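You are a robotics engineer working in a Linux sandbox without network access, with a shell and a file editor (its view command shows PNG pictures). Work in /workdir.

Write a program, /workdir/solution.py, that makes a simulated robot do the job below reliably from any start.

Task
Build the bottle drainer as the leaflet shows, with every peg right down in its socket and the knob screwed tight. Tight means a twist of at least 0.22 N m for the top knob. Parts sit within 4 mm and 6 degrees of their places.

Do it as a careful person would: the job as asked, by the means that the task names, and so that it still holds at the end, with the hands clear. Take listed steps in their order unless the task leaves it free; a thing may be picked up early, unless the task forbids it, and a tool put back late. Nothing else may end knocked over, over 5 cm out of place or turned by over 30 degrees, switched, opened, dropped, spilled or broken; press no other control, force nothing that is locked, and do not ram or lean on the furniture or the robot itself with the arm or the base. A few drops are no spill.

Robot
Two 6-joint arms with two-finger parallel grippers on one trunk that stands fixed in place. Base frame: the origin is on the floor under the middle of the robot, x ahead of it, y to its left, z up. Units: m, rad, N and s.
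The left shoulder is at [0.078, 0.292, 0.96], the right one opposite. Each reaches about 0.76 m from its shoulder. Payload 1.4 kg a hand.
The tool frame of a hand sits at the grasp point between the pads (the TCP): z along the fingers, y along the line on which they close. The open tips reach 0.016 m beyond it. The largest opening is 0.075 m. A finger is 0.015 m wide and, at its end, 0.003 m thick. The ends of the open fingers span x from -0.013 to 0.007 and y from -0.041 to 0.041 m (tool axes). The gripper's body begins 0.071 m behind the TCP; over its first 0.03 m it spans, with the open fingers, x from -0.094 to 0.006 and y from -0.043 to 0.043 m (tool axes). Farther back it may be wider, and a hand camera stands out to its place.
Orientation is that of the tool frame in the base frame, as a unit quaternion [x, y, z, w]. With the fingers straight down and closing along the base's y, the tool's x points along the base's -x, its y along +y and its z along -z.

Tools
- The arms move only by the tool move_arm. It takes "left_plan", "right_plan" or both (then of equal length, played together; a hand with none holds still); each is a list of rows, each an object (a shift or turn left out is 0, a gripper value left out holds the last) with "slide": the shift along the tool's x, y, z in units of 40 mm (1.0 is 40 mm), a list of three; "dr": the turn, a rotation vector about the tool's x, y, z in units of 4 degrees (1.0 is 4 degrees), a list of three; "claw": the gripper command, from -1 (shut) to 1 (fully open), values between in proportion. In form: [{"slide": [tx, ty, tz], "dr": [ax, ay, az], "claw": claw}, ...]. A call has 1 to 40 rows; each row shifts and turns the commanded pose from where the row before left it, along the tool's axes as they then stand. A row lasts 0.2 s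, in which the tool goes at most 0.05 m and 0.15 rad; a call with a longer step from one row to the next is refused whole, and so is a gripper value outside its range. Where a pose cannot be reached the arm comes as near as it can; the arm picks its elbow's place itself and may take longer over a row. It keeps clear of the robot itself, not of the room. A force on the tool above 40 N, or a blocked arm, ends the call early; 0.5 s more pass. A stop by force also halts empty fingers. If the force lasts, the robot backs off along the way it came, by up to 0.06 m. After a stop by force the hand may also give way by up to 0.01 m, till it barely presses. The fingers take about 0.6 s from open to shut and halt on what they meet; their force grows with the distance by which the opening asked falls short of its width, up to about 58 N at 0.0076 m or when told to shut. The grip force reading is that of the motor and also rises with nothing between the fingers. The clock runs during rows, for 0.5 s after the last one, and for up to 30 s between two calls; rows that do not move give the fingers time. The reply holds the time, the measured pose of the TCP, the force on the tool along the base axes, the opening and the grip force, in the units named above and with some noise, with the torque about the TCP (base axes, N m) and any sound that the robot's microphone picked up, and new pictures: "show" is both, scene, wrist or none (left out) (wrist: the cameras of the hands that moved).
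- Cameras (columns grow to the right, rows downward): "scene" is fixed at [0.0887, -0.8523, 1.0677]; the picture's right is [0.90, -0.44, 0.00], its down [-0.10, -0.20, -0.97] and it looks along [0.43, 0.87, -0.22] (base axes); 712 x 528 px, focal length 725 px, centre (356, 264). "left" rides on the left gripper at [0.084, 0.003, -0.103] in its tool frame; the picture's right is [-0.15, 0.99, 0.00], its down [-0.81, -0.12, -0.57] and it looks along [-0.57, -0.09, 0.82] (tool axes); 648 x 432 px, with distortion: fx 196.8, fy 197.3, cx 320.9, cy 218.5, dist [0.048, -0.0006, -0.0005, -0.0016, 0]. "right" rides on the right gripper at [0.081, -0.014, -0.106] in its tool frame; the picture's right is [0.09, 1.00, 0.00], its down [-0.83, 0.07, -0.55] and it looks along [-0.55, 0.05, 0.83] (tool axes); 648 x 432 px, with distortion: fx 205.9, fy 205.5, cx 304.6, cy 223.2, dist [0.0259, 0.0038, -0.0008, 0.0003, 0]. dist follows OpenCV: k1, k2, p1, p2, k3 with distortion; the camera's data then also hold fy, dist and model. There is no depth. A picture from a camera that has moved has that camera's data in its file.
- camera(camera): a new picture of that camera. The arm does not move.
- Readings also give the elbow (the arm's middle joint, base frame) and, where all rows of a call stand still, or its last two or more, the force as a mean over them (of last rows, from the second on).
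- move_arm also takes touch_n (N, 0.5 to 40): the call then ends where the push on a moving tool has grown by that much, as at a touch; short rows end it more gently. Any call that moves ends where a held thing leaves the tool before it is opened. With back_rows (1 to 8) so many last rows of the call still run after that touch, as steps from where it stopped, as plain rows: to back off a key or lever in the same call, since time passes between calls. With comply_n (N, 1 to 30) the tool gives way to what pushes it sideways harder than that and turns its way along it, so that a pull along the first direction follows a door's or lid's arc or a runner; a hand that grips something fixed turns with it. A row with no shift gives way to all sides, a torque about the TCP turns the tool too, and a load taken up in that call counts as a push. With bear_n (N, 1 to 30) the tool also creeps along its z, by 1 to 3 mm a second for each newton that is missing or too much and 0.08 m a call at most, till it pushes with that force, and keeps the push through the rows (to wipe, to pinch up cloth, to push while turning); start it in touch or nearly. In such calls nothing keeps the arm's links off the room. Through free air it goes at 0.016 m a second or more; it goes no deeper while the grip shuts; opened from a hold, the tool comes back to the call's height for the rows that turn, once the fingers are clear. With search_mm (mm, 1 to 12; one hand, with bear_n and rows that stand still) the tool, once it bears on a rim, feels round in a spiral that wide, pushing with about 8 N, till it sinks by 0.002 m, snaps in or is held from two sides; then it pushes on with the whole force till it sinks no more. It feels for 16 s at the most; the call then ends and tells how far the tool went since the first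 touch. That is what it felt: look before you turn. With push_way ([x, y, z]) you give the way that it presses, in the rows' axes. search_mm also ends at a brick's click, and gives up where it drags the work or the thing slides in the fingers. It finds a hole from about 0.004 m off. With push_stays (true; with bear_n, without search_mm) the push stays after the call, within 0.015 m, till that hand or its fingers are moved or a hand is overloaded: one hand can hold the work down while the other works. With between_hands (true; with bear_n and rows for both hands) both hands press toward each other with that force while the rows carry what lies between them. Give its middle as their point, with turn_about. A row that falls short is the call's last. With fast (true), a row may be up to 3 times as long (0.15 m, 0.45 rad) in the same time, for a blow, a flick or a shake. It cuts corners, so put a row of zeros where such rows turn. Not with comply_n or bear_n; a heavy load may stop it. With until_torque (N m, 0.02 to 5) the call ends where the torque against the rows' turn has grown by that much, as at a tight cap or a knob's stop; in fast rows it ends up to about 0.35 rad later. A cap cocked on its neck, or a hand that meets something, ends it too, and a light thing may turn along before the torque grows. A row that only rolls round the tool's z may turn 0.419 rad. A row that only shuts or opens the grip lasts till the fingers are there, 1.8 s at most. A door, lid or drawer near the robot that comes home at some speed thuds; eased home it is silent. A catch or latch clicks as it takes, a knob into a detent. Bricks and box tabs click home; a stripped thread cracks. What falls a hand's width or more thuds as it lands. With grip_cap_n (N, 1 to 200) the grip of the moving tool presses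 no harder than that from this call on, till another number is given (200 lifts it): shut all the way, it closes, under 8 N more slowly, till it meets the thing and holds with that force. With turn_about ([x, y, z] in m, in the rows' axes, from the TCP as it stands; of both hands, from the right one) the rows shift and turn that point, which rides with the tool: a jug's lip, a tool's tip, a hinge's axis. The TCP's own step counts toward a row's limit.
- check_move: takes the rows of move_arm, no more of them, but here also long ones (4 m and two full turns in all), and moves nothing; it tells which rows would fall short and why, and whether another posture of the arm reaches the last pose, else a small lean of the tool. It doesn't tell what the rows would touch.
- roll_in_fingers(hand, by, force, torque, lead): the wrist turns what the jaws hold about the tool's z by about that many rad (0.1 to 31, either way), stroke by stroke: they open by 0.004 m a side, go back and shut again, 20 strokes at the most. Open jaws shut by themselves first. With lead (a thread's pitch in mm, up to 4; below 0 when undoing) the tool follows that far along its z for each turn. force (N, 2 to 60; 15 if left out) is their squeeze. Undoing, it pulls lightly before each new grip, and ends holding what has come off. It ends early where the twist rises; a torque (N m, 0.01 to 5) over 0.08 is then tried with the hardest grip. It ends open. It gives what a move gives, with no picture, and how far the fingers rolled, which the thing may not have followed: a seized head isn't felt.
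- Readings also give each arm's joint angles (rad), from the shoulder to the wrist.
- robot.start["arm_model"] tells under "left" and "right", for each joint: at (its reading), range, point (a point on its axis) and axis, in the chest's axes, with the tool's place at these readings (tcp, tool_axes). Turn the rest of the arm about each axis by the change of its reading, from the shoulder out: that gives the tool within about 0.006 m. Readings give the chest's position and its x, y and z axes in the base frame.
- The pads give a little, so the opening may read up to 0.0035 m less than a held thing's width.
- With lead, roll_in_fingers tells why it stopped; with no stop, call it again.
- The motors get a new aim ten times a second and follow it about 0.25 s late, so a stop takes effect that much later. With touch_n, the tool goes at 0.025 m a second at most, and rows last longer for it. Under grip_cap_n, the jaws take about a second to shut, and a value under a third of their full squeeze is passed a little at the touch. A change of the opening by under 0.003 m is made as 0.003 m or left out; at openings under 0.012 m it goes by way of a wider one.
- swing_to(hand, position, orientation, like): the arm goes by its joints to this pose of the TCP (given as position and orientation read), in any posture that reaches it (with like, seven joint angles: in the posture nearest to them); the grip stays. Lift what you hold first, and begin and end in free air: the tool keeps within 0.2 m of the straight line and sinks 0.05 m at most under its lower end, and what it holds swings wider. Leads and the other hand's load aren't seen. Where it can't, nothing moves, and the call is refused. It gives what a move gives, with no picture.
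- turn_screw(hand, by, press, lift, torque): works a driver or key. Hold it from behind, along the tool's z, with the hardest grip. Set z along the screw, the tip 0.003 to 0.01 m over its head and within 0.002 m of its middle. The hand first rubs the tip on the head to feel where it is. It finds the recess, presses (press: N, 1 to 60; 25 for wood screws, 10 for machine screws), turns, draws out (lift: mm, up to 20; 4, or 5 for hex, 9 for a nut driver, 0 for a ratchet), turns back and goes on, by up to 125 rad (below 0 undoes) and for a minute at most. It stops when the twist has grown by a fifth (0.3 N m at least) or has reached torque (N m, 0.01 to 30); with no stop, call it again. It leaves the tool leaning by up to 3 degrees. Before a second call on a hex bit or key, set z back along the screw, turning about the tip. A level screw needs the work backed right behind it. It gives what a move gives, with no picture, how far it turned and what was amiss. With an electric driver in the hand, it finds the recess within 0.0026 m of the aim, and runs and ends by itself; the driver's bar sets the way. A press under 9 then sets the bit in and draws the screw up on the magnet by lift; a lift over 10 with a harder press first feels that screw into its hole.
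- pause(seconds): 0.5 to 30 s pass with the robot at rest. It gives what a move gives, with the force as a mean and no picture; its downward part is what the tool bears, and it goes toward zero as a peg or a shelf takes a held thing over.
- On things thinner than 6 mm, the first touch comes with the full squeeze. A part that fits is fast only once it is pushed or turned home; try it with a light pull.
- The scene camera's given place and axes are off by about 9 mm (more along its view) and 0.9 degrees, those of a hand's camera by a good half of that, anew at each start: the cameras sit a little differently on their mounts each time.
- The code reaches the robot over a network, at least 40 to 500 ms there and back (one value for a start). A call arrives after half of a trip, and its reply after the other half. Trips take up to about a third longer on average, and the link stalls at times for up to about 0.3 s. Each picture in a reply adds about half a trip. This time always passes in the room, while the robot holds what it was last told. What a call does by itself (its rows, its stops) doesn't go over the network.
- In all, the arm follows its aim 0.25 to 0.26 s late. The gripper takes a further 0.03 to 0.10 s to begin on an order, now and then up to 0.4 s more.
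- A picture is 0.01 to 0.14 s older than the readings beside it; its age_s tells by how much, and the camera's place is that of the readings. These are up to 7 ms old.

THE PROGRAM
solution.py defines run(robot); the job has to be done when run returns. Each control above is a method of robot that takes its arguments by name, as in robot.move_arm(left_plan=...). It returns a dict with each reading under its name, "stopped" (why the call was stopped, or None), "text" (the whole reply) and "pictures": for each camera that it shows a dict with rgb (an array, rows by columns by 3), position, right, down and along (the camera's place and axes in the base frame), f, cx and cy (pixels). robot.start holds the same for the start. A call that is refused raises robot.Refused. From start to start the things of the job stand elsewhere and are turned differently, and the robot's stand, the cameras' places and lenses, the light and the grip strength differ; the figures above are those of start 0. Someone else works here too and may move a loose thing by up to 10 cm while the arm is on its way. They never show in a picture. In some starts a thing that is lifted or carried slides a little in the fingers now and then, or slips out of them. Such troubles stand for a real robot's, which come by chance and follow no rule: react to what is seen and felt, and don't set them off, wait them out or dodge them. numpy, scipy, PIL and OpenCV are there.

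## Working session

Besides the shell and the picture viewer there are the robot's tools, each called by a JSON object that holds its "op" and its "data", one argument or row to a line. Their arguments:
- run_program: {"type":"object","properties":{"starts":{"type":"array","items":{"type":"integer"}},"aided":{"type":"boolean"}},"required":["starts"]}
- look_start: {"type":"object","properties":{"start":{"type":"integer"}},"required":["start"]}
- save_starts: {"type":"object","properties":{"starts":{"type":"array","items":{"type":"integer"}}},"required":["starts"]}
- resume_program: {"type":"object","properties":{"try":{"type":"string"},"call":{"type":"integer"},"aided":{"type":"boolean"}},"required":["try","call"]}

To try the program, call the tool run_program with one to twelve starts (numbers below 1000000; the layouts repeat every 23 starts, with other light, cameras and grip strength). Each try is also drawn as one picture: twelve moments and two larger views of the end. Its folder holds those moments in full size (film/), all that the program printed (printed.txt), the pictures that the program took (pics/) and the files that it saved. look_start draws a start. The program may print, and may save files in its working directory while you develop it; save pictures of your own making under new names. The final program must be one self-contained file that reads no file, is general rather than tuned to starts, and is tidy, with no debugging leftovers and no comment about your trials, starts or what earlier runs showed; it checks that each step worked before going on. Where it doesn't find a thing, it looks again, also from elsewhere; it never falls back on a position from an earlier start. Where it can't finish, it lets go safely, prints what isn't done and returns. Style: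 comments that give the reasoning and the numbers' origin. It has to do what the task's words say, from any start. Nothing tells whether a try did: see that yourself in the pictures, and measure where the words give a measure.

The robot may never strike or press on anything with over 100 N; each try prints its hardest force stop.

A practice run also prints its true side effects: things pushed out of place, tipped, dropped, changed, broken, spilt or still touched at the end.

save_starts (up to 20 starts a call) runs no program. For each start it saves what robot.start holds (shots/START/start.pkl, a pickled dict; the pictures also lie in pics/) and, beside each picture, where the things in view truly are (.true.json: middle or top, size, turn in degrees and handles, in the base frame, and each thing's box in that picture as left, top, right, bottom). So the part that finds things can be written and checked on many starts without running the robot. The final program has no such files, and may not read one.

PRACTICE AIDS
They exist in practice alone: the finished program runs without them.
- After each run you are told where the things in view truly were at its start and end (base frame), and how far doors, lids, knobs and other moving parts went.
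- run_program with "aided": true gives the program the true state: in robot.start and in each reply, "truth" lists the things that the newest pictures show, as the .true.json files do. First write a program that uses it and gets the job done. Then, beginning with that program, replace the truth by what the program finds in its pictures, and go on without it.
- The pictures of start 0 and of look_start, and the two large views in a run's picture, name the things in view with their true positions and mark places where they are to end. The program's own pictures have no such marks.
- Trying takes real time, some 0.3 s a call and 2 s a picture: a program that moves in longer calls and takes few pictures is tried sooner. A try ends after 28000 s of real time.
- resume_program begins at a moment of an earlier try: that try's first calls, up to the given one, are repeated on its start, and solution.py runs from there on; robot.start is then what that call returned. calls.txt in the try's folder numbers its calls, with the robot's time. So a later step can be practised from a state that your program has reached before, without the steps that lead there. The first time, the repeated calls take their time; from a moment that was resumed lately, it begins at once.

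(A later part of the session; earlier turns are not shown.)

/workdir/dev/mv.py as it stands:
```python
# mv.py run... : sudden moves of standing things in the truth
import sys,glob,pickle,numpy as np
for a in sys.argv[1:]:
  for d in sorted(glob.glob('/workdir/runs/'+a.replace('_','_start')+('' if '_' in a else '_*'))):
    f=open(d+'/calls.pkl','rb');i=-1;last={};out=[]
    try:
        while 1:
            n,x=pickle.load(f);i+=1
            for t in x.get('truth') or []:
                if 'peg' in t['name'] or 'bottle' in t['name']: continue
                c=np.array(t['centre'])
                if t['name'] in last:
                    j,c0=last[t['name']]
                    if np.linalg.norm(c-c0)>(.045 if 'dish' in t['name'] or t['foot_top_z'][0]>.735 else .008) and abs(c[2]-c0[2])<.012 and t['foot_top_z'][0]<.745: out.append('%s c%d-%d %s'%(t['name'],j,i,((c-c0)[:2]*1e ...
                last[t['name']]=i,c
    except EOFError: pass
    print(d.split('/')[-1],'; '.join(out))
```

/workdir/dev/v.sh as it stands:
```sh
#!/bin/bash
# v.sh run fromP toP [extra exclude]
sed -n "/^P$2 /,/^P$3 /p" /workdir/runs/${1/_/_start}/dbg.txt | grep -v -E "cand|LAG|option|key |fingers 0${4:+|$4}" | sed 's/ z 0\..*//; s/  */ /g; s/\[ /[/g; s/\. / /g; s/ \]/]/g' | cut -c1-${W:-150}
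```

{"op": "run_program", "data": {
  "starts": [10,24,30,31,38,39,40,41,42,43,45],
  "aided": true
}}

```text
start 10: the program ran to its end; ended at 1399 s after 672 calls; force stops 0; side effects: none; picture: runs/026_start10/film.png
truly, at the start (base frame, m): drip dish middle [0.463, -0.101, 0.826], turned 106.0 degrees; green hub middle [0.66, 0.106, 0.748], turned 45.0 degrees; red hub middle [0.73, -0.125, 0.748], turned 87.0 degrees; drainer peg middle [0.516, 0.182, 0.785], turned -96.0 degrees; drainer peg middle [0.563, 0.158, 0.785], turned 30.0 degrees; drainer peg middle [0.494, 0.139, 0.785], turned 12.0 degrees; drainer peg middle [0.541, 0.115, 0.785], turned -84.0 degrees; drainer peg middle [0.473, 0.097, 0.785], turned -92.0 degrees; drainer peg middle [0.52, 0.073, 0.785], turned -110.0 degrees; drainer peg middle [0.455, -0.333, 0.785], turned -141.0 degrees; drainer peg middle [0.508, -0.333, 0.785], turned -73.0 degrees; drainer peg middle [0.455, -0.38, 0.785], turned 136.0 degrees; drainer peg middle [0.508, -0.38, 0.785], turned 19.0 degrees; drainer peg middle [0.454, -0.428, 0.785], turned 141.0 degrees; drainer peg middle [0.507, -0.428, 0.785], turned -129.0 degrees; wooden spacer middle [0.587, 0.218, 0.748], turned 131.0 degrees
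truly, at the end (base frame, m): drip dish middle [0.449, -0.058, 0.826], turned -138.0 degrees; green hub middle [0.449, -0.058, 0.78], turned 159.0 degrees; red hub middle [0.449, -0.058, 0.896], turned -135.0 degrees; drainer peg middle [0.507, -0.08, 0.812], turned -30.0 degrees; drainer peg middle [0.388, -0.075, 0.927], turned -25.0 degrees; drainer peg middle [0.459, -0.12, 0.812], turned 91.0 degrees; drainer peg middle [0.433, -0.12, 0.927], turned 107.0 degrees; drainer peg middle [0.401, -0.098, 0.812], turned 0.0 degrees; drainer peg middle [0.39, -0.037, 0.812], turned -11.0 degrees; drainer peg middle [0.493, -0.102, 0.928], turned 110.0 degrees; drainer peg middle [0.438, 0.003, 0.812], turned 118.0 degrees; drainer peg middle [0.405, -0.015, 0.928], turned 8.0 degrees; drainer peg middle [0.508, -0.042, 0.928], turned -96.0 degrees; drainer peg middle [0.497, -0.019, 0.812], turned -112.0 degrees; drainer peg middle [0.464, 0.002, 0.928], turned 102.0 degrees; wooden spacer middle [0.449, -0.058, 0.838], turned -71.0 degrees
The drainer is built.

start 24: the program ran to its end; ended at 1462 s after 656 calls; force stops 0; side effects: none; picture: runs/026_start24/film.png
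truly, at the start (base frame, m): drip dish middle [0.518, -0.08, 0.823], turned -175.0 degrees; green hub middle [0.738, -0.171, 0.747], turned 77.0 degrees; red hub middle [0.708, 0.171, 0.747], turned 151.0 degrees; drainer peg middle [0.5, 0.217, 0.783], turned 154.0 degrees; drainer peg middle [0.551, 0.21, 0.783], turned -76.0 degrees; drainer peg middle [0.493, 0.172, 0.783], turned 173.0 degrees; drainer peg middle [0.544, 0.164, 0.783], turned 94.0 degrees; drainer peg middle [0.486, 0.126, 0.783], turned -8.0 degrees; drainer peg middle [0.537, 0.118, 0.783], turned 92.0 degrees; drainer peg middle [0.505, -0.33, 0.783], turned 147.0 degrees; drainer peg middle [0.554, -0.346, 0.783], turned -144.0 degrees; drainer peg middle [0.491, -0.374, 0.783], turned 162.0 degrees; drainer peg middle [0.54, -0.39, 0.783], turned -81.0 degrees; drainer peg middle [0.477, -0.419, 0.783], turned 17.0 degrees; drainer peg middle [0.526, -0.434, 0.783], turned -61.0 degrees; wooden spacer middle [0.695, 0.285, 0.747], turned -108.0 degrees
truly, at the end (base frame, m): drip dish middle [0.473, -0.095, 0.823], turned -81.0 degrees; green hub middle [0.473, -0.095, 0.778], turned 159.0 degrees; red hub middle [0.473, -0.095, 0.891], turned -21.0 degrees; drainer peg middle [0.416, -0.073, 0.809], turned -101.0 degrees; drainer peg middle [0.434, -0.047, 0.922], turned -94.0 degrees; drainer peg middle [0.534, -0.085, 0.921], turned 41.0 degrees; drainer peg middle [0.412, -0.105, 0.922], turned 72.0 degrees; drainer peg middle [0.511, -0.143, 0.921], turned -126.0 degrees; drainer peg middle [0.45, -0.153, 0.921], turned 83.0 degrees; drainer peg middle [0.463, -0.035, 0.809], turned -29.0 degrees; drainer peg middle [0.482, -0.155, 0.809], turned 19.0 degrees; drainer peg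 middle [0.426, -0.133, 0.809], turned -51.0 degrees; drainer peg middle [0.495, -0.039, 0.922], turned -147.0 degrees; drainer peg middle [0.529, -0.117, 0.809], turned 111.0 degrees; drainer peg middle [0.52, -0.057, 0.809], turned 56.0 degrees; wooden spacer middle [0.473, -0.095, 0.834], turned 25.0 degrees
Trying to fit peg 3 in the green hub: there is no clear way for the arm.
The drainer is built.

start 30: the program ran to its end; ended at 1586 s after 801 calls; force stops 0; side effects: none; picture: runs/026_start30/film.png
truly, at the start (base frame, m): drip dish middle [0.7, -0.118, 0.818], turned 80.0 degrees; green hub middle [0.694, 0.306, 0.741], turned 167.0 degrees; red hub middle [0.498, -0.428, 0.741], turned 151.0 degrees; drainer peg middle [0.551, 0.234, 0.777], turned -106.0 degrees; drainer peg middle [0.603, 0.232, 0.777], turned 52.0 degrees; drainer peg middle [0.549, 0.188, 0.777], turned -101.0 degrees; drainer peg middle [0.601, 0.186, 0.777], turned -156.0 degrees; drainer peg middle [0.548, 0.142, 0.777], turned 148.0 degrees; drainer peg middle [0.599, 0.14, 0.777], turned -108.0 degrees; drainer peg middle [0.44, -0.202, 0.777], turned -120.0 degrees; drainer peg middle [0.488, -0.183, 0.777], turned 126.0 degrees; drainer peg middle [0.458, -0.246, 0.777], turned -109.0 degrees; drainer peg middle [0.506, -0.226, 0.777], turned -104.0 degrees; drainer peg middle [0.475, -0.289, 0.777], turned -58.0 degrees; drainer peg middle [0.523, -0.27, 0.777], turned 42.0 degrees; wooden spacer middle [0.472, 0.056, 0.741], turned -64.0 degrees
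truly, at the end (base frame, m): drip dish middle [0.553, -0.024, 0.818], turned 70.0 degrees; green hub middle [0.552, -0.024, 0.772], turned 129.0 degrees; red hub middle [0.553, -0.025, 0.886], turned -51.0 degrees; drainer peg middle [0.514, 0.023, 0.803], turned -127.0 degrees; drainer peg middle [0.562, -0.086, 0.916], turned -136.0 degrees; drainer peg middle [0.492, -0.034, 0.803], turned -129.0 degrees; drainer peg middle [0.495, -0.003, 0.916], turned -169.0 degrees; drainer peg middle [0.505, -0.064, 0.916], turned -127.0 degrees; drainer peg middle [0.609, -0.047, 0.917], turned 99.0 degrees; drainer peg middle [0.531, -0.081, 0.803], turned 119.0 degrees; drainer peg middle [0.543, 0.035, 0.917], turned 82.0 degrees; drainer peg middle [0.59, -0.071, 0.803], turned -52.0 degrees; drainer peg middle [0.599, 0.013, 0.917], turned -164.0 degrees; drainer peg middle [0.612, -0.014, 0.803], turned 116.0 degrees; wooden spacer middle [0.553, -0.024, 0.829], turned 35.0 degrees; top knob middle [0.553, -0.024, 0.932], turned -64.0 degrees
Trying to fit the knob: the knob may have slid in the fingers.
The drainer is built.

start 31: the program ran to its end; ended at 1923 s after 763 calls; force stops 0; side effects: none; picture: runs/026_start31/film.png
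truly, at the start (base frame, m): drip dish middle [0.498, -0.079, 0.819], turned 175.0 degrees; green hub middle [0.709, -0.099, 0.74], turned -176.0 degrees; red hub middle [0.715, 0.231, 0.74], turned -47.0 degrees; drainer peg middle [0.485, 0.218, 0.778], turned -60.0 degrees; drainer peg middle [0.536, 0.232, 0.778], turned 7.0 degrees; drainer peg middle [0.498, 0.172, 0.778], turned 140.0 degrees; drainer peg middle [0.549, 0.186, 0.778], turned -133.0 degrees; drainer peg middle [0.51, 0.126, 0.778], turned 114.0 degrees; drainer peg middle [0.561, 0.14, 0.778], turned -148.0 degrees; drainer peg middle [0.443, -0.362, 0.778], turned -44.0 degrees; drainer peg middle [0.489, -0.335, 0.778], turned -135.0 degrees; drainer peg middle [0.468, -0.403, 0.778], turned 32.0 degrees; drainer peg middle [0.513, -0.376, 0.778], turned 11.0 degrees; drainer peg middle [0.492, -0.445, 0.778], turned -171.0 degrees; drainer peg middle [0.538, -0.417, 0.778], turned -166.0 degrees; wooden spacer middle [0.703, -0.498, 0.74], turned 90.0 degrees
truly, at the end (base frame, m): drip dish middle [0.498, -0.039, 0.819], turned -76.0 degrees; green hub middle [0.498, -0.039, 0.772], turned -80.0 degrees; red hub middle [0.498, -0.039, 0.889], turned 104.0 degrees; drainer peg middle [0.44, -0.018, 0.804], turned 69.0 degrees; drainer peg middle [0.516, 0.022, 0.92], turned -137.0 degrees; drainer peg middle [0.481, -0.1, 0.92], turned -58.0 degrees; drainer peg middle [0.453, 0.006, 0.92], turned 139.0 degrees; drainer peg middle [0.543, -0.084, 0.92], turned -41.0 degrees; drainer peg middle [0.437, -0.055, 0.92], turned 155.0 degrees; drainer peg middle [0.546, 0.001, 0.804], turned 105.0 degrees; drainer peg middle [0.558, -0.023, 0.921], turned 91.0 degrees; drainer peg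 middle [0.451, -0.079, 0.804], turned 168.0 degrees; drainer peg middle [0.488, 0.023, 0.805], turned -109.0 degrees; drainer peg middle [0.557, -0.06, 0.804], turned 5.0 degrees; drainer peg middle [0.509, -0.1, 0.804], turned 35.0 degrees; wooden spacer middle [0.498, -0.039, 0.831], turned -24.0 degrees
Trying to fit peg 1 in the green hub: the peg did not go in.
The drainer is built.

start 38: the program ran to its end; ended at 1755 s after 778 calls; force stops 0; side effects: none; picture: runs/026_start38/film.png
truly, at the start (base frame, m): drip dish middle [0.595, -0.077, 0.828], turned -104.0 degrees; green hub middle [0.639, 0.211, 0.756], turned 86.0 degrees; red hub middle [0.5, -0.515, 0.756], turned -70.0 degrees; drainer peg middle [0.393, 0.215, 0.79], turned 91.0 degrees; drainer peg middle [0.442, 0.212, 0.79], turned 69.0 degrees; drainer peg middle [0.391, 0.171, 0.79], turned -126.0 degrees; drainer peg middle [0.439, 0.169, 0.79], turned 30.0 degrees; drainer peg middle [0.389, 0.128, 0.79], turned 131.0 degrees; drainer peg middle [0.437, 0.125, 0.79], turned 149.0 degrees; drainer peg middle [0.462, -0.275, 0.79], turned 166.0 degrees; drainer peg middle [0.509, -0.265, 0.79], turned -20.0 degrees; drainer peg middle [0.47, -0.317, 0.79], turned 104.0 degrees; drainer peg middle [0.517, -0.308, 0.79], turned -76.0 degrees; drainer peg middle [0.478, -0.36, 0.79], turned 46.0 degrees; drainer peg middle [0.526, -0.351, 0.79], turned -33.0 degrees; wooden spacer middle [0.626, -0.322, 0.756], turned 75.0 degrees
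truly, at the end (base frame, m): drip dish middle [0.529, -0.032, 0.828], turned -6.0 degrees; green hub middle [0.529, -0.032, 0.785], turned 173.0 degrees; red hub middle [0.529, -0.032, 0.892], turned 177.0 degrees; drainer peg middle [0.577, -0.064, 0.92], turned -65.0 degrees; drainer peg middle [0.472, -0.025, 0.814], turned 152.0 degrees; drainer peg middle [0.506, 0.022, 0.817], turned 18.0 degrees; drainer peg middle [0.58, -0.005, 0.92], turned -121.0 degrees; drainer peg middle [0.494, -0.078, 0.814], turned -79.0 degrees; drainer peg middle [0.585, -0.04, 0.814], turned -166.0 degrees; drainer peg middle [0.55, -0.085, 0.814], turned -83.0 degrees; drainer peg middle [0.563, 0.013, 0.814], turned 144.0 degrees; drainer peg middle [0.532, 0.025, 0.921], turned -25.0 degrees; drainer peg middle [0.526, -0.088, 0.921], turned -57.0 degrees; drainer peg middle [0.481, -0.001, 0.921], turned -78.0 degrees; drainer peg middle [0.478, -0.058, 0.921], turned -25.0 degrees; wooden spacer middle [0.528, -0.032, 0.839], turned -41.0 degrees
The drainer is built.

start 39: the program ran to its end; ended at 1652 s after 759 calls; force stops 0; side effects: none; picture: runs/026_start39/film.png
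truly, at the start (base frame, m): drip dish middle [0.626, -0.054, 0.823], turned -66.0 degrees; green hub middle [0.65, -0.518, 0.75], turned -173.0 degrees; red hub middle [0.703, 0.227, 0.75], turned -142.0 degrees; drainer peg middle [0.378, 0.188, 0.785], turned -63.0 degrees; drainer peg middle [0.411, 0.224, 0.785], turned -28.0 degrees; drainer peg middle [0.411, 0.158, 0.785], turned 71.0 degrees; drainer peg middle [0.444, 0.194, 0.785], turned -10.0 degrees; drainer peg middle [0.443, 0.128, 0.785], turned -94.0 degrees; drainer peg middle [0.477, 0.164, 0.785], turned -27.0 degrees; drainer peg middle [0.404, -0.28, 0.785], turned 129.0 degrees; drainer peg middle [0.442, -0.249, 0.785], turned 98.0 degrees; drainer peg middle [0.431, -0.314, 0.785], turned 151.0 degrees; drainer peg middle [0.47, -0.284, 0.785], turned 79.0 degrees; drainer peg middle [0.459, -0.349, 0.785], turned -100.0 degrees; drainer peg middle [0.497, -0.318, 0.785], turned 153.0 degrees; wooden spacer middle [0.615, 0.375, 0.75], turned -18.0 degrees
truly, at the end (base frame, m): drip dish middle [0.533, 0.004, 0.823], turned 25.0 degrees; green hub middle [0.533, 0.004, 0.78], turned -35.0 degrees; red hub middle [0.533, 0.004, 0.888], turned 85.0 degrees; drainer peg middle [0.474, 0.009, 0.916], turned -171.0 degrees; drainer peg middle [0.557, -0.05, 0.917], turned -64.0 degrees; drainer peg middle [0.592, -0.002, 0.916], turned -20.0 degrees; drainer peg middle [0.499, -0.044, 0.917], turned -44.0 degrees; drainer peg middle [0.481, -0.02, 0.809], turned -2.0 degrees; drainer peg middle [0.567, 0.051, 0.916], turned -130.0 degrees; drainer peg middle [0.539, 0.061, 0.809], turned -76.0 degrees; drainer peg middle [0.509, 0.056, 0.917], turned 32.0 degrees; drainer peg middle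 [0.586, 0.028, 0.809], turned -36.0 degrees; drainer peg middle [0.486, 0.037, 0.809], turned 24.0 degrees; drainer peg middle [0.528, -0.053, 0.809], turned 46.0 degrees; drainer peg middle [0.58, -0.03, 0.809], turned -79.0 degrees; wooden spacer middle [0.532, 0.004, 0.834], turned -144.0 degrees
Trying to fit peg 5 in the green hub: the peg did not go in.
Trying to fit the knob: the knob may have slid in the fingers.
The drainer is built.

start 40: the program ran to its end; ended at 1420 s after 671 calls; force stops 0; side effects: none; picture: runs/026_start40/film.png
truly, at the start (base frame, m): drip dish middle [0.527, -0.103, 0.83], turned -41.0 degrees; green hub middle [0.418, -0.515, 0.755], turned -23.0 degrees; red hub middle [0.611, 0.199, 0.755], turned -103.0 degrees; drainer peg middle [0.438, 0.235, 0.791], turned 122.0 degrees; drainer peg middle [0.488, 0.231, 0.791], turned 49.0 degrees; drainer peg middle [0.434, 0.189, 0.791], turned 81.0 degrees; drainer peg middle [0.485, 0.185, 0.791], turned 35.0 degrees; drainer peg middle [0.431, 0.144, 0.791], turned -137.0 degrees; drainer peg middle [0.481, 0.14, 0.791], turned -141.0 degrees; drainer peg middle [0.41, -0.297, 0.791], turned 42.0 degrees; drainer peg middle [0.461, -0.301, 0.791], turned -22.0 degrees; drainer peg middle [0.407, -0.343, 0.791], turned 22.0 degrees; drainer peg middle [0.458, -0.346, 0.791], turned -115.0 degrees; drainer peg middle [0.404, -0.389, 0.791], turned 86.0 degrees; drainer peg middle [0.455, -0.392, 0.791], turned 141.0 degrees; wooden spacer middle [0.556, -0.283, 0.755], turned 78.0 degrees
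truly, at the end (base frame, m): drip dish middle [0.524, -0.106, 0.83], turned 13.0 degrees; green hub middle [0.523, -0.106, 0.785], turned 133.0 degrees; red hub middle [0.524, -0.105, 0.897], turned 74.0 degrees; drainer peg middle [0.539, -0.164, 0.927], turned 57.0 degrees; drainer peg middle [0.482, -0.063, 0.816], turned 92.0 degrees; drainer peg middle [0.48, -0.148, 0.927], turned 40.0 degrees; drainer peg middle [0.582, -0.122, 0.927], turned -97.0 degrees; drainer peg middle [0.568, -0.063, 0.927], turned 92.0 degrees; drainer peg middle [0.465, -0.089, 0.927], turned 65.0 degrees; drainer peg middle [0.583, -0.093, 0.818], turned -151.0 degrees; drainer peg middle [0.509, -0.048, 0.928], turned -111.0 degrees; drainer peg middle [0.465, -0.12, 0.816], turned 109.0 degrees; drainer peg middle [0.541, -0.049, 0.816], turned 16.0 degrees; drainer peg middle [0.564, -0.149, 0.816], turned -151.0 degrees; drainer peg middle [0.506, -0.163, 0.816], turned -150.0 degrees; wooden spacer middle [0.523, -0.106, 0.841], turned -105.0 degrees
The drainer is built.

start 41: the program ran to its end; ended at 961 s after 457 calls; force stops 0; side effects: bt peg5 is still touched; picture: runs/026_start41/film.png
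truly, at the start (base frame, m): drip dish middle [0.543, -0.049, 0.817], turned -97.0 degrees; green hub middle [0.611, 0.169, 0.745], turned -11.0 degrees; red hub middle [0.753, -0.235, 0.745], turned 117.0 degrees; drainer peg middle [0.412, 0.195, 0.779], turned -10.0 degrees; drainer peg middle [0.46, 0.197, 0.779], turned -147.0 degrees; drainer peg middle [0.414, 0.151, 0.779], turned 75.0 degrees; drainer peg middle [0.462, 0.154, 0.779], turned -129.0 degrees; drainer peg middle [0.417, 0.108, 0.779], turned 157.0 degrees; drainer peg middle [0.465, 0.111, 0.779], turned -62.0 degrees; drainer peg middle [0.451, -0.197, 0.779], turned -170.0 degrees; drainer peg middle [0.494, -0.219, 0.779], turned -121.0 degrees; drainer peg middle [0.432, -0.236, 0.779], turned 80.0 degrees; drainer peg middle [0.474, -0.258, 0.779], turned 172.0 degrees; drainer peg middle [0.412, -0.274, 0.779], turned -149.0 degrees; drainer peg middle [0.455, -0.296, 0.779], turned 88.0 degrees; wooden spacer middle [0.627, -0.407, 0.745], turned 102.0 degrees
truly, at the end (base frame, m): drip dish middle [0.483, -0.047, 0.817], turned -97.0 degrees; green hub middle [0.483, -0.048, 0.774], turned -37.0 degrees; red hub middle [0.753, -0.235, 0.745], turned 117.0 degrees; drainer peg middle [0.416, 0.195, 0.779], turned -6.0 degrees; drainer peg middle [0.464, 0.201, 0.779], turned -143.0 degrees; drainer peg middle [0.422, 0.152, 0.779], turned 80.0 degrees; drainer peg middle [0.47, 0.158, 0.779], turned -125.0 degrees; drainer peg middle [0.267, 0.485, 0.992], turned -43.0 degrees; drainer peg middle [0.475, 0.115, 0.779], turned -62.0 degrees; drainer peg middle [0.451, -0.197, 0.779], turned -170.0 degrees; drainer peg middle [0.494, -0.219, 0.779], turned -121.0 degrees;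 drainer peg middle [0.432, -0.236, 0.779], turned 80.0 degrees; drainer peg middle [0.474, -0.258, 0.779], turned 172.0 degrees; drainer peg middle [0.412, -0.274, 0.779], turned -149.0 degrees; drainer peg middle [0.455, -0.296, 0.779], turned 88.0 degrees; wooden spacer middle [0.627, -0.407, 0.745], turned 102.0 degrees
Trying to fit the green hub: the fingers missed the green hub.
Trying to fit the green hub: the dish is not where it was.
Trying to fit the green hub: the dish is not where it was.
Trying to fit the green hub: the green hub did not go in.
Trying to fit the green hub: the green hub did not go in.
Trying to fit the green hub: the green hub did not go in.
Trying to fit peg 1 in the green hub: the peg may have slid in the fingers.
Trying to fit peg 1 in the green hub: the peg did not go in.
Trying to fit peg 1 in the green hub: the peg did not go in.
Trying to fit peg 1 in the green hub: the peg did not go in.
Trying to fit peg 1 in the green hub: the peg did not go in.
Trying to fit peg 1 in the green hub: the peg couldn't be fitted as it sat in the fingers.
Trying to fit peg 1 in the green hub: the peg may have slid in the fingers.
Trying to fit peg 1 in the green hub: the peg did not go in.
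Trying to fit peg 1 in the green hub: the peg did not go in.
Trying to fit peg 1 in the green hub: the peg did not go in.
Trying to fit peg 1 in the green hub: the peg couldn't be fitted as it sat in the fingers.
Trying to fit peg 1 in the green hub: the peg may have slid in the fingers.
Trying to put down what is held: the peg did not go in.
Trying to put down what is held: the peg did not go in.
Trying to put down what is held: the peg did not go in.
Trying to put down what is held: the peg did not go in.
Trying to put down what is held: the peg did not go in.
Trying to put down what is held: the peg did not go in.
Trying to put down what is held: the peg did not go in.
Trying to put down what is held: the peg did not go in.
Trying to put down what is held: the peg did not go in.
Trying to put down what is held: the peg did not go in.
Trying to put down what is held: the peg did not go in.
Trying to put down what is held: the peg did not go in.
Not done: fit peg 1 in the green hub; fit peg 2 in the green hub; fit peg 3 in the green hub; fit peg 4 in the green hub; fit peg 5 in the green hub; fit peg 6 in the green hub; look over the green hub; get every peg of the green hub right down; fit the spacer; fit the red hub; fit the knob; screw the knob tight; fit peg 1 in the red hub; fit peg 2 in the red hub; fit peg 3 in the red hub; fit peg 4 in the red hub; fit peg 5 in the red hub; fit peg 6 in the red hub; look over the red hub; get every peg of the red hub right down

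start 42: the program ran to its end; ended at 135 s after 29 calls; force stops 0; side effects: none; picture: runs/026_start42/film.png
truly, at the start (base frame, m): drip dish middle [0.547, -0.051, 0.825], turned -116.0 degrees; green hub middle [0.704, 0.268, 0.749], turned 134.0 degrees; red hub middle [0.303, -0.108, 0.749], turned -139.0 degrees; drainer peg middle [0.54, 0.29, 0.785], turned -171.0 degrees; drainer peg middle [0.591, 0.281, 0.785], turned -65.0 degrees; drainer peg middle [0.532, 0.244, 0.785], turned 177.0 degrees; drainer peg middle [0.583, 0.236, 0.785], turned -57.0 degrees; drainer peg middle [0.524, 0.198, 0.785], turned 2.0 degrees; drainer peg middle [0.575, 0.19, 0.785], turned -20.0 degrees; drainer peg middle [0.409, -0.243, 0.785], turned 42.0 degrees; drainer peg middle [0.46, -0.235, 0.785], turned -66.0 degrees; drainer peg middle [0.415, -0.289, 0.785], turned 11.0 degrees; drainer peg middle [0.466, -0.281, 0.785], turned -66.0 degrees; drainer peg middle [0.422, -0.335, 0.785], turned -139.0 degrees; drainer peg middle [0.473, -0.327, 0.785], turned 179.0 degrees; wooden spacer middle [0.628, -0.369, 0.749], turned -68.0 degrees
truly, at the end (base frame, m): drip dish middle [0.547, -0.051, 0.825], turned -116.0 degrees; green hub middle [0.704, 0.268, 0.749], turned 134.0 degrees; red hub middle [0.303, -0.108, 0.749], turned -139.0 degrees; drainer peg middle [0.54, 0.29, 0.785], turned -171.0 degrees; drainer peg middle [0.591, 0.281, 0.785], turned -65.0 degrees; drainer peg middle [0.532, 0.244, 0.785], turned 177.0 degrees; drainer peg middle [0.583, 0.236, 0.785], turned -57.0 degrees; drainer peg middle [0.524, 0.198, 0.785], turned 2.0 degrees; drainer peg middle [0.575, 0.19, 0.785], turned -20.0 degrees;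 drainer peg middle [0.409, -0.243, 0.785], turned 42.0 degrees; drainer peg middle [0.46, -0.235, 0.785], turned -66.0 degrees; drainer peg middle [0.415, -0.289, 0.785], turned 11.0 degrees; drainer peg middle [0.466, -0.281, 0.785], turned -66.0 degrees; drainer peg middle [0.422, -0.335, 0.785], turned -139.0 degrees; drainer peg middle [0.473, -0.327, 0.785], turned 179.0 degrees; wooden spacer middle [0.628, -0.369, 0.749], turned -68.0 degrees
Trying to fit the green hub: no hand can bring the green hub to its seat.
Trying to fit the green hub: no hand can bring the green hub to its seat.
Trying to fit the green hub: no hand can bring the green hub to its seat.
Trying to fit the green hub: no hand can bring the green hub to its seat.
Trying to fit the green hub: no hand can bring the green hub to its seat.
Trying to fit the green hub: no hand can bring the green hub to its seat.
Trying to fit the green hub: no hand can bring the green hub to its seat.
Trying to fit the green hub: no hand can bring the green hub to its seat.
Trying to fit the green hub: no hand can bring the green hub to its seat.
Trying to fit the green hub: no hand can bring the green hub to its seat.
Trying to fit the green hub: no hand can bring the green hub to its seat.
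Trying to fit the green hub: no hand can bring the green hub to its seat.
Not done: fit the green hub; fit peg 1 in the green hub; fit peg 2 in the green hub; fit peg 3 in the green hub; fit peg 4 in the green hub; fit peg 5 in the green hub; fit peg 6 in the green hub; look over the green hub; get every peg of the green hub right down; fit the spacer; fit the red hub; fit the knob; screw the knob tight; fit peg 1 in the red hub; fit peg 2 in the red hub; fit peg 3 in the red hub; fit peg 4 in the red hub; fit peg 5 in the red hub; fit peg 6 in the red hub; look over the red hub; get every peg of the red hub right down

start 43: the program ran to its end; ended at 1468 s after 701 calls; force stops 0; side effects: none; picture: runs/026_start43/film.png
truly, at the start (base frame, m): drip dish middle [0.526, -0.074, 0.82], turned -20.0 degrees; green hub middle [0.28, 0.03, 0.742], turned 139.0 degrees; red hub middle [0.552, -0.337, 0.742], turned -143.0 degrees; drainer peg middle [0.403, 0.256, 0.779], turned 64.0 degrees; drainer peg middle [0.454, 0.242, 0.779], turned 116.0 degrees; drainer peg middle [0.391, 0.21, 0.779], turned 120.0 degrees; drainer peg middle [0.442, 0.196, 0.779], turned -132.0 degrees; drainer peg middle [0.379, 0.164, 0.779], turned -165.0 degrees; drainer peg middle [0.43, 0.15, 0.779], turned 78.0 degrees; drainer peg middle [0.266, -0.293, 0.779], turned -106.0 degrees; drainer peg middle [0.317, -0.282, 0.779], turned 125.0 degrees; drainer peg middle [0.276, -0.34, 0.779], turned 170.0 degrees; drainer peg middle [0.328, -0.328, 0.779], turned -84.0 degrees; drainer peg middle [0.287, -0.386, 0.779], turned -3.0 degrees; drainer peg middle [0.338, -0.374, 0.779], turned -125.0 degrees; wooden spacer middle [0.662, 0.119, 0.742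], turned -108.0 degrees
truly, at the end (base frame, m): drip dish middle [0.524, -0.069, 0.82], turned 142.0 degrees; green hub middle [0.524, -0.069, 0.773], turned -98.0 degrees; red hub middle [0.524, -0.069, 0.889], turned 142.0 degrees; drainer peg middle [0.547, -0.127, 0.92], turned 16.0 degrees; drainer peg middle [0.586, -0.077, 0.92], turned 24.0 degrees; drainer peg middle [0.485, -0.118, 0.92], turned 90.0 degrees; drainer peg middle [0.563, -0.019, 0.92], turned 114.0 degrees; drainer peg middle [0.516, -0.13, 0.805], turned -19.0 degrees; drainer peg middle [0.467, -0.092, 0.805], turned -79.0 degrees; drainer peg middle [0.463, -0.06, 0.921], turned 107.0 degrees; drainer peg middle [0.582, -0.046, 0.805], turned -49.0 degrees; drainer peg middle [0.501, -0.012, 0.921], turned 169.0 degrees; drainer peg middle [0.475, -0.031, 0.805], turned -41.0 degrees; drainer peg middle [0.533, -0.008, 0.805], turned 27.0 degrees; wooden spacer middle [0.524, -0.069, 0.831], turned 108.0 degrees; top knob middle [0.524, -0.069, 0.936], turned 167.0 degrees
Trying to fit peg 5 in the green hub: the peg did not go in.
The drainer is built.

start 45: the program ran to its end; ended at 1725 s after 733 calls; force stops 0; side effects: none; picture: runs/026_start45/film.png
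truly, at the start (base frame, m): drip dish middle [0.551, -0.066, 0.815], turned -169.0 degrees; green hub middle [0.379, -0.281, 0.744], turned -169.0 degrees; red hub middle [0.567, 0.334, 0.744], turned 112.0 degrees; drainer peg middle [0.48, 0.194, 0.778], turned -156.0 degrees; drainer peg middle [0.528, 0.197, 0.778], turned -98.0 degrees; drainer peg middle [0.483, 0.151, 0.778], turned 91.0 degrees; drainer peg middle [0.531, 0.154, 0.778], turned -84.0 degrees; drainer peg middle [0.485, 0.108, 0.778], turned -156.0 degrees; drainer peg middle [0.534, 0.111, 0.778], turned 66.0 degrees; drainer peg middle [0.482, -0.266, 0.778], turned 7.0 degrees; drainer peg middle [0.529, -0.278, 0.778], turned 37.0 degrees; drainer peg middle [0.471, -0.308, 0.778], turned 54.0 degrees; drainer peg middle [0.518, -0.32, 0.778], turned 158.0 degrees; drainer peg middle [0.461, -0.35, 0.778], turned 171.0 degrees; drainer peg middle [0.507, -0.362, 0.778], turned 78.0 degrees; wooden spacer middle [0.626, -0.286, 0.744], turned 69.0 degrees
truly, at the end (base frame, m): drip dish middle [0.512, -0.047, 0.815], turned -159.0 degrees; green hub middle [0.512, -0.047, 0.773], turned -99.0 degrees; red hub middle [0.512, -0.047, 0.879], turned -159.0 degrees; drainer peg middle [0.521, 0.009, 0.802], turned -89.0 degrees; drainer peg middle [0.549, -0.003, 0.907], turned 106.0 degrees; drainer peg middle [0.476, -0.092, 0.907], turned -152.0 degrees; drainer peg middle [0.492, 0.007, 0.907], turned 151.0 degrees; drainer peg middle [0.532, -0.101, 0.907], turned 30.0 degrees; drainer peg middle [0.455, -0.038, 0.907], turned 70.0 degrees; drainer peg middle [0.556, -0.083, 0.802], turned 32.0 degrees; drainer peg middle [0.468, -0.011, 0.802], turned 96.0 degrees; drainer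 peg middle [0.565, -0.027, 0.802], turned 130.0 degrees; drainer peg middle [0.503, -0.103, 0.802], turned -170.0 degrees; drainer peg middle [0.568, -0.057, 0.908], turned 1.0 degrees; drainer peg middle [0.459, -0.067, 0.802], turned 127.0 degrees; wooden spacer middle [0.511, -0.047, 0.826], turned -121.0 degrees
The drainer is built.
```

```bash
cd /workdir/dev; ./v.sh 026_42 1 40 | head -70; python mv.py 026
```

```text
P1 c7 t13 left survey<persist [-1 3.3 -2] gre 0.42/116 kno 0.71/44 rac 0.59/229
 second try 19 False [0 0.] [3 0.]
P2 c9 t22 left survey<persist [-0.1 0.1 -0.1] gre 0.25/36
 second try 19 True [185.737 0.55] [3 0.]
 found dish [0.552 -0.079] 0.57
 found rack [0.591 0.199] 0.62
 found spacer [0.634 -0.414] 0.67
P3 c11 t31 left survey<persist [-0.4 -7 -0.9] dis 0.57/243 gre 0.44/140 spa 0.67/48 rac 0.60/212 rac 0.62/145
 second try 19 False [346.017 0.6] [376.725 0.652]
 found red hub [0.299 -0.105] 0.54
P4 c13 t39 left survey<persist [0.1 -0.5 0.1] dis 0.58/207 gre 0.38/88 red 0.54/227 spa 0.61/33 rac 0.58/163 rac 0.55/153
P5 c15 t44 left survey<persist [-2 3.4 -2.2] dis 0.60/155 gre 0.19/10 red 0.61/331 spa 0.61/39 kno 0.74/34 rac 0.66/131 rac 0.61/168
 second try 19 False [183.48 0.616] [201.323 0.666]
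P6 c18 t55 right survey<persist [2.4 5.4 2.1] dis 0.61/261 gre 0.28/52 red 0.16/55 spa 0.68/36 rac 0.22/24
P7 c20 t59 right survey<persist [0.2 -0.2 0] spa 0.74/54
P8 c22 t65 right survey<persist [0.8 -1.4 -1.9] dis 0.66/214 gre 0.34/52 spa 0.86/21 kno 0.67/21 rac 0.43/89 rac 0.53/161
P9 c24 t71 right survey<persist [-0.1 0.4 0.5] dis 0.64/195 gre 0.32/54 spa 0.80/65 kno 0.71/23 rac 0.46/102 rac 0.53/161
P10 c26 t78 right survey<persist [0.6 -1 -0.1] dis 0.57/171 gre 0.31/40 red 0.59/305 spa 0.81/51 kno 0.71/23 rac 0.55/29 rac 0.49/66
 second try 19 False [229.021 0.645] [250.849 0.7]
P11 c26 t78 left survey<persist [-0.8 -1 -1.8] dis 0.59/44 gre! 0.30/96 kno 0.72/46 rac 0.50/164 rac 0.57/167
 second try 19 False [0 0.] [3 0.]
P12 c26 t78 left survey<persist [0 -0 0.] gre! 0.32/44
 second try 19 False [323.07 0.642] [350.127 0.655]
 found green hub [0.699 0.255] 0.49
 found spacer [0.617 -0.373] 0.64
P13 c26 t78 left survey<persist [-0.3 1 -0.9] dis 0.54/252 gre 0.49/139 spa 0.64/48 rac 0.66/141 rac 0.63/151
 second try 19 False [455.788 0.583] [494.182 0.627]
P14 c26 t78 left survey<persist [-0.6 0.6 -0.8] dis 0.52/207 gre 0.43/82 red 0.58/227 spa 0.60/32 rac 0.54/156 rac 0.54/151
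P15 c26 t78 left survey<persist [-1 0.5 -0.4] dis 0.60/153 gre 0.32/13 red 0.62/332 spa 0.59/39 kno 0.74/34 rac 0.68/126 rac 0.62/173
 second try 19 False [185.184 0.618] [219.945 0.591]
P16 c26 t78 right survey<persist [-0.5 -0.3 -1.7] dis 0.59/263 gre 0.38/24 red 0.34/42 spa 0.61/36 rac 0.14/14
P17 c26 t78 right survey<persist [0.3 -0.5 0.5] spa 0.73/55
P18 c26 t78 right survey<persist [-0.5 -2.3 -1.7] dis 0.63/217 gre 0.38/53 spa 0.83/20 kno 0.62/21 rac 0.40/89 rac 0.56/161
P19 c26 t78 right survey<persist [-0.2 0.4 0.6] dis 0.63/196 gre 0.37/57 spa 0.79/66 kno 0.69/23 rac 0.46/97 rac 0.54/161
P20 c26 t78 right survey<persist [0.5 2.3 0.7] dis 0.59/168 gre 0.35/41 red 0.59/305 spa 0.80/51 kno 0.71/23 rac 0.55/29 rac 0.50/67
done look over the table 77.7
 second try 19 True [419.824 0.629] [418.863 0.62]
P21 c28 t97 right look_at<find_key<persist [3.4 -5.7 -1] dis 0.65/144 gre 0.50/102 rac 0.53/152 rac 0.56/392
 likeliest dish [102, 102, 25, 28, 28, 102]
done find the post 97.0
 costs [inf] None
 better place [0 0 0 0 0 0 0 0 0 0 0 0 0 0 0 0 0 0 0 0 0 0 0 0 0 0 0 0 0 0 0 0 0 0 0 0 0 0 0 0 0 0 0.]
TROUBLE fit the green hub no hand can bring the green hub to its seat P 21 c 28 fetch<fill<<lambda><persist
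 costs [inf] None
 better place [0 0 0 0 0 0 0 0 0 0 0 0 0 0 0 0 0 0 0 0 0 0 0 0 0 0 0 0 0 0 0 0 0 0 0 0 0 0 0 0 0 0 0.]
TROUBLE fit the green hub no hand can bring the green hub to its seat P 21 c 28 fetch<fill<<lambda><persist
 costs [inf] None
 better place [0 0 0 0 0 0 0 0 0 0 0 0 0 0 0 0 0 0 0 0 0 0 0 0 0 0 0 0 0 0 0 0 0 0 0 0 0 0 0 0 0 0 0.]
TROUBLE fit the green hub no hand can bring the green hub to its seat P 21 c 28 fetch<fill<<lambda><persist
 costs [inf] None
 better place [0 0 0 0 0 0 0 0 0 0 0 0 0 0 0 0 0 0 0 0 0 0 0 0 0 0 0 0 0 0 0 0 0 0 0 0 0 0 0 0 0 0 0.]
TROUBLE fit the green hub no hand can bring the green hub to its seat P 21 c 28 fetch<fill<<lambda><persist
 costs [inf] None
 better place [0 0 0 0 0 0 0 0 0 0 0 0 0 0 0 0 0 0 0 0 0 0 0 0 0 0 0 0 0 0 0 0 0 0 0 0 0 0 0 0 0 0 0.]
TROUBLE fit the green hub no hand can bring the green hub to its seat P 21 c 28 fetch<fill<<lambda><persist
 costs [inf] None
 better place [0 0 0 0 0 0 0 0 0 0 0 0 0 0 0 0 0 0 0 0 0 0 0 0 0 0 0 0 0 0 0 0 0 0 0 0 0 0 0 0 0 0 0.]
TROUBLE fit the green hub no hand can bring the green hub to its seat P 21 c 28 fetch<fill<<lambda><persist
 costs [inf] None
 better place [0 0 0 0 0 0 0 0 0 0 0 0 0 0 0 0 0 0 0 0 0 0 0 0 0 0 0 0 0 0 0 0 0 0 0 0 0 0 0 0 0 0 0.]
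TROUBLE fit the green hub no hand can bring the green hub to its seat P 21 c 28 fetch<fill<<lambda><persist
 costs [inf] None
 better place [0 0 0 0 0 0 0 0 0 0 0 0 0 0 0 0 0 0 0 0 0 0 0 0 0 0 0 0 0 0 0 0 0 0 0 0 0 0 0 0 0 0 0.]
TROUBLE fit the green hub no hand can bring the green hub to its seat P 21 c 28 fetch<fill<<lambda><persist
 costs [inf] None
 better place [0 0 0 0 0 0 0 0 0 0 0 0 0 0 0 0 0 0 0 0 0 0 0 0 0 0 0 0 0 0 0 0 0 0 0 0 0 0 0 0 0 0 0.]
TROUBLE fit the green hub no hand can bring the green hub to its seat P 21 c 28 fetch<fill<<lambda><persist
 costs [inf] None
 better place [0 0 0 0 0 0 0 0 0 0 0 0 0 0 0 0 0 0 0 0 0 0 0 0 0 0 0 0 0 0 0 0 0 0 0 0 0 0 0 0 0 0 0.]
TROUBLE fit the green hub no hand can bring the green hub to its seat P 21 c 28 fetch<fill<<lambda><persist
026_start10 
026_start24 
026_start30 
026_start31 
026_start38 
026_start39 
026_start40 
026_start41 
026_start42 
026_start43 
026_start45 
```

```bash
cd /workdir/dev; grep -n TROUBLE ../runs/026_start41/dbg.txt | head -8; ./v.sh 026_41 11 45 "near|walk" | head -120
```

```text
230:TROUBLE fit the green hub the fingers missed the green hub P 23 c 34 shut<close_in<grasp<take<fetch<fill<<lambda><persist
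246:TROUBLE fit the green hub the dish is not where it was P 24 c 38 confirm<grasp<shove<fetch<fill<<lambda><persist
273:TROUBLE fit the green hub the dish is not where it was P 27 c 46 confirm<grasp<shove<fetch<fill<<lambda><persist
336:TROUBLE fit the green hub the green hub did not go in P 37 c 84 enter<fill<<lambda><persist
358:TROUBLE fit the green hub the green hub did not go in P 39 c 96 enter<fill<<lambda><persist
380:TROUBLE fit the green hub the green hub did not go in P 41 c 108 enter<fill<<lambda><persist
430:TROUBLE fit peg 1 in the green hub the peg may have slid in the fingers P 48 c 135 watch<lift<fetch<fill<persist
465:TROUBLE fit peg 1 in the green hub the peg did not go in P 52 c 151 enter<fill<persist
P11 c26 t71 left survey<persist [0 -0.3 0] dis 0.69/139 gre 0.50/183 red 0.54/74 kno 0.73/32 rac 0.78/310
P12 c26 t71 left survey<persist [0.1 -0 0.1] 
 found spacer [0.63 -0.362] 0.59
P13 c26 t71 left survey<persist [-0.2 -0.6 -1.4] dis 0.67/212 gre 0.54/221 red 0.48/118 spa 0.59/37 rac 0.81/84 rac 0.71/289
P14 c26 t71 left survey<persist [0.1 0.2 4] dis 0.68/198 gre 0.53/226 red 0.45/78 spa 0.54/29 rac 0.91/63 rac 0.68/255
 second try 19 False [659.002 0.673] [453.365 0.681]
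 found rack [0.453 -0.238] 0.71
P15 c26 t71 left survey<persist [-0.4 1.6 0.7] dis 0.50/139 gre 0.45/132 red 0.45/51 spa 0.59/31 kno 0.70/29 rac 0.81/276 rac 0.71/312
P16 c26 t71 right survey<persist [-0.5 0.2 1.5] dis 0.64/226 gre 0.55/104 red 0.37/109 spa 0.66/30 rac 0.42/2 rac 0.74/262
P17 c26 t71 right survey<persist [0.1 0.4 0.1] red 0.46/202 spa 0.70/43 rac 0.84/105
P18 c26 t71 right survey<persist [-0.1 0.3 -1.4] dis 0.59/175 gre 0.40/109 red 0.40/148 spa 0.80/61 kno 0.20/4 rac 0.75/217 rac 0.80/223
P19 c26 t71 right survey<persist [-0.2 0.6 -0] dis 0.55/162 gre 0.41/109 red 0.39/129 spa 0.72/54 kno 0.09/8 rac 0.77/221 rac 0.80/227
P20 c26 t71 right survey<persist [0.9 1.2 -0.1] dis 0.58/147 gre 0.31/98 red 0.38/55 spa 0.66/31 kno 0.26/10 rac 0.78/240 rac 0.75/212
done look over the table 71.3
P21 c28 t86 right look_at<find_key<persist [0.8 0.3 0.1] dis 0.78/245 gre 0.52/197 red 0.61/305 rac 0.85/321
 likeliest dish [75, 157, 157, 157, 157, 76]
done find the post 85.6
 costs [np.float64(2.0)] ('left', 50)
 better place [0 0 0 0 0 0 0 0 0 0 0 0 0.]
 second try 19 True [642.598 0.616] [437.657 0.585]
P22 c31 t101 left confirm<grasp<take [-11.1 -1.6 -1] dis 0.60/443 gre 0.68/292 red 0.50/137 spa 0.58/42 rac 0.67/128
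 second try 19 False [532.571 0.521] [563.415 0.553]
P23 c33 t105 left confirm<close_in<grasp [-1.9 -0.1 -2.6] dis 0.49/418 gre 0.54/358 red 0.46/75 spa 0.63/23 rac 0.54/138
 at grasp [1.7 -2 -1]
 shut 0.0 0.0268
TROUBLE fit the green hub the fingers missed the green hub P 23 c 34 shut<close_in<grasp<take<fetch<fill<<lambda><persist
 costs [np.float64(1.7)] ('left', 50)
 better place [0 0 0 0 0 0 0 0.24 0 0 0 0 0]
 swing plan dish 0 [-0.06 0 0] left 0.4 1 50
P24 c38 t118 left confirm<grasp<shove [-5.8 -1.5 -1.1] dis! 0.10/102 red 0.54/229 spa 0.68/37 rac 0.71/342
TROUBLE fit the green hub the dish is not where it was P 24 c 38 confirm<grasp<shove<fetch<fill<<lambda><persist
P25 c41 t133 right look_at<seek<fetch [0.6 -0.3 0.1] dis 0.70/370 gre! 0.21/100 red 0.53/226 kno 0.08/2 rac 0.78/358 rac 0.85/71
 second try 19 True [592.325 0.646] [417.379 0.451]
P26 c44 t147 left look_at<seek<fetch [3 5.9 2.3] dis 0.77/372 gre 0.60/357 red 0.49/171 spa 0.46/15
 costs [np.float64(1.7)] ('left', 50)
 better place [0 0 0 0 0 0 0 0.24 0 0 0 0 0]
 swing plan dish 0 [-0.06 0 0] left 0.4 1 50
 second try 19 False [201.487 0.746] [408.643 0.666]
P27 c46 t155 left confirm<grasp<shove [-3.9 -1.6 -0.8] dis! 0.13/100 red 0.56/236 spa 0.68/43 rac 0.65/329
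TROUBLE fit the green hub the dish is not where it was P 27 c 46 confirm<grasp<shove<fetch<fill<<lambda><persist
P28 c49 t171 right look_at<seek<fetch [0.6 0.6 -0] dis 0.69/373 gre 0.37/105 red 0.53/225 rac 0.80/363 rac 0.86/70
 costs [np.float64(2.0)] ('left', 50)
 better place [0 0 0 0 0 0 0 0.18 0 0 0 0 0]
 swing plan dish 0 [-0.06 0 0] right 0.2 1 40
 found green hub [0.605 0.175] 0.43
P29 c51 t177 right confirm<grasp<shove [-0.1 0 -0] dis 0.65/316 gre 0.43/152 kno 0.66/22 rac 0.74/292
P30 c53 t180 right confirm<close_in<grasp [-0.1 0.2 -0.2] dis 0.73/385 gre 0.43/148 red 0.68/5 kno 0.66/22 rac 0.68/302
 at grasp [-0.3 0.7 -0.4]
 shut 0.0151 0.0153
 likeliest dish [167]
P31 c61 t192 right let_go<shove<fetch [-0.3 -0.1 -0] dis 0.74/380 gre 0.42/57 kno 0.34/6 rac 0.73/261
 turned 0 [0.475 -0.038]
 vs truth dis [-8 8.9 5.7] 1.4; gre [-12.5 8.3 7.1] 3.1; red [-6.2 16.2 7.1] 1.1; peg [-11.6 5.3 6.9]; peg [-11.8 6.7 6.8]; peg [-10.5 6.3 6.9]; peg [
 costs [np.float64(1.0)] ('left', 45)
P32 c65 t208 left confirm<grasp<take [-4.4 3.9 1] dis 0.70/93 gre 0.65/358 red 0.49/141 spa 0.61/44 rac 0.70/37
P33 c67 t212 left confirm<close_in<grasp [-0.8 0.3 -0.2] dis 0.56/135 gre 0.61/346 red 0.53/51 spa 0.67/32 rac 0.51/96
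 at grasp [2.8 -2.2 1.2]
P34 c70 t215 left confirm<close_in<grasp [-0.4 0.1 -0.1] dis 0.55/129 gre 0.60/373 red 0.50/59 spa 0.63/32 rac 0.54/99
 at grasp [-1.1 -0.9 -1.2]
 shut 0.0265 0.0267
P35 c73 t220 left watch<lift<fetch [-0.6 0.1 -0.2] dis 0.62/156 gre 0.31/369 red 0.49/136 spa 0.60/41 rac 0.65/100
 in hand [33.7 -0 33.4] [-0.709 -0 -0.705] x [0.1 -0 0.1 0 -0 0.1] gap 0.0265
 second try 1 False [0 0.] [3 0.]
P36 c75 t225 left watch<enter<fill [-1.4 -1.4 0.8] dis 0.22/47 gre 0.32/368 red 0.56/210 rac 0.71/286
 in hand [33.7 -0 33.4] [-0.709 0 -0.705] x [0 -0 0.1 0.5 -0.4 0.2] gap 0.0265
 second try 1 False [0 0.] [3 0.]
 at 30 [-1.9 -2.4 30.7]
P37 c77 t228 left watch<enter<fill [-1.5 -1.5 0.9] dis 0.55/57 gre 0.30/369 red 0.55/205 rac 0.71/298
 in hand [33.7 -0 33.4] [-0.709 0 -0.705] x [0 -0 0.1 0.6 0.2 0.2] gap 0.0265
 second try 1 False [0 0.] [3 0.]
 at 10 [-3 -1.8 13.3]
 in [1.9 -3.7 0.6] [0.1 -0.9 -0.1] [1.2 -0.4 0.5]
 in [2.8 -3 0.3] [0 -0.9 0.1] [2.9 -2.4 1.8]
 in [2.6 -3.2 0.3] [0.1 -1.1 0.1] [-0.7 0.5 -0.9]
 in [2.9 -4.2 0.3] [0 -1.3 -0] [-1.2 1.1 0.2]
TROUBLE fit the green hub the green hub did not go in P 37 c 84 enter<fill<<lambda><persist
P38 c87 t243 left watch<enter<fill [-1.1 -0.8 0] dis 0.44/45 gre 0.33/369 red 0.54/207 rac 0.72/291
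 in hand [33.7 -0.1 33.4] [-0.709 0 -0.705] x [0 -0.1 0.1 0.6 0.2 0.1] gap 0.0265
 second try 1 False [0 0.] [3 0.]
 at 30 [-0.4 -2.5 30.8]
P39 c89 t246 left watch<enter<fill [-0 -0.4 0.2] dis 0.64/54 gre 0.31/367 red 0.54/203 rac 0.71/296
 in hand [33.7 -0 33.4] [-0.709 0 -0.705] x [0 -0 0.1 0.7 0.2 0.2] gap 0.0265
 second try 1 False [0 0.] [3 0.]
 at 10 [-0.7 -0.3 9.6]
 in [-1.2 -0.7 -1.8] [-0.3 0 0] [0.6 -0.7 -0.9]
 in [-1.3 -1.3 -2] [-0.4 -0.2 -0.2] [0.3 0.1 0.8]
 in [-0.4 -1.1 -1.8] [-0.4 -0.2 -0.1] [-0.1 1.1 2.5]
 in [-1.1 -1.4 -1.7] [-0.3 -0.2 -0.1] [0.1 0.8 5.4]
TROUBLE fit the green hub the green hub did not go in P 39 c 96 enter<fill<<lambda><persist
P40 c99 t260 left watch<enter<fill [-0.5 -0.3 -0.1] dis 0.47/48 gre 0.32/368 red 0.54/205 rac 0.71/291
 in hand [33.7 -0.1 33.4] [-0.709 0 -0.705] x [-0 -0.1 0.1 0.6 0.1 0.1] gap 0.0265
 second try 1 False [0 0.] [3 0.]
 at 30 [0.3 -1.1 31.5]
P41 c101 t263 left watch<enter<fill [-0.7 -0.3 -0.1] dis 0.65/55 gre 0.33/369 red 0.55/204 rac 0.72/300
 in hand [33.7 -0.1 33.4] [-0.709 0 -0.705] x [-0 -0.1 0.1 0.7 0.1 0.1] gap 0.0265
 second try 1 False [0 0.] [3 0.]
 at 10 [0.8 -1.8 12.2]
 in [-0.1 -1.5 1.3] [-0.1 0 0.1] [2.3 -2 -0.9]
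 in [0.4 -1.9 -0.9] [-0.1 -0.2 0.1] [1.1 -0.1 1]
 in [-0.3 -2.3 -0.6] [-0.2 -0.2 -0] [-1.3 1.1 2.2]
 in [-0.4 -2.5 -0.7] [-0.2 -0.2 -0.1] [-0.6 1 3]
TROUBLE fit the green hub the green hub did not go in P 41 c 108 enter<fill<<lambda><persist
P42 c111 t278 left watch<enter<fill [-0.7 -1.2 0] dis 0.50/58 gre 0.25/368 red 0.58/207 rac 0.72/285
 in hand [33.6 -0.1 33.4] [-0.709 0 -0.705] x [-0 -0.1 0.1 0.7 -0 0.1] gap 0.0265
 second try 1 False [0 0.] [3 0.]
 at 30 [-1.2 0.2 29]
P43 c113 t281 left watch<enter<fill [-0.3 -0.1 -0] dis 0.67/55 gre 0.37/354 red 0.54/206 rac 0.72/309
 in hand [34.9 4.3 32.4] [-0.73 -0.009 -0.684] x [1.2 4.3 -0.9 50.7 29.7 62] gap 0.0265
 second try 1 False [0 0.] [146.535 0.405]
 at 10 [4.6 2.8 11.5]
 in [0.3 0.8 -3.4] [-0 -0.3 -0.1] [1.6 -0.5 -1.2]
 in [0.1 0.3 -4.7] [-0 -0.3 0.1] [-1 0.9 -1.9]
 in [-0 2.4 -8.1] [-0 0.1 0.1] [0.3 -0.5 -1.4]
 in [-0 1.3 -7.6] [-0 -0.2 0.1] [0.7 -0.6 -0.4]
 in [-2.9 -3.4 -22.2] [-0.7 -1.3 -0.6] [-0.5 -0.3 -0.3]
 in [-0.4 0 -9.7] [0 -0.2 -0] [-1 0.2 -2.5]
P44 c123 t297 left watch<enter<fill [-1.5 0.7 -0.5] dis 0.88/35 gre 0.35/330 red 0.53/198 rac 0.72/354
 in hand [37.2 5.1 30.2] [-0.766 -0.015 -0.642] x [3.5 5.1 -3.2 10.7 84.9 29.8] gap 0.0265
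 second try 1 False [0 0.] [126.773 0.375]
 in [-0.6 -0.1 -26.2] [0.2 -0.4 0.2] [0.4 -0.9 -1.6]
```

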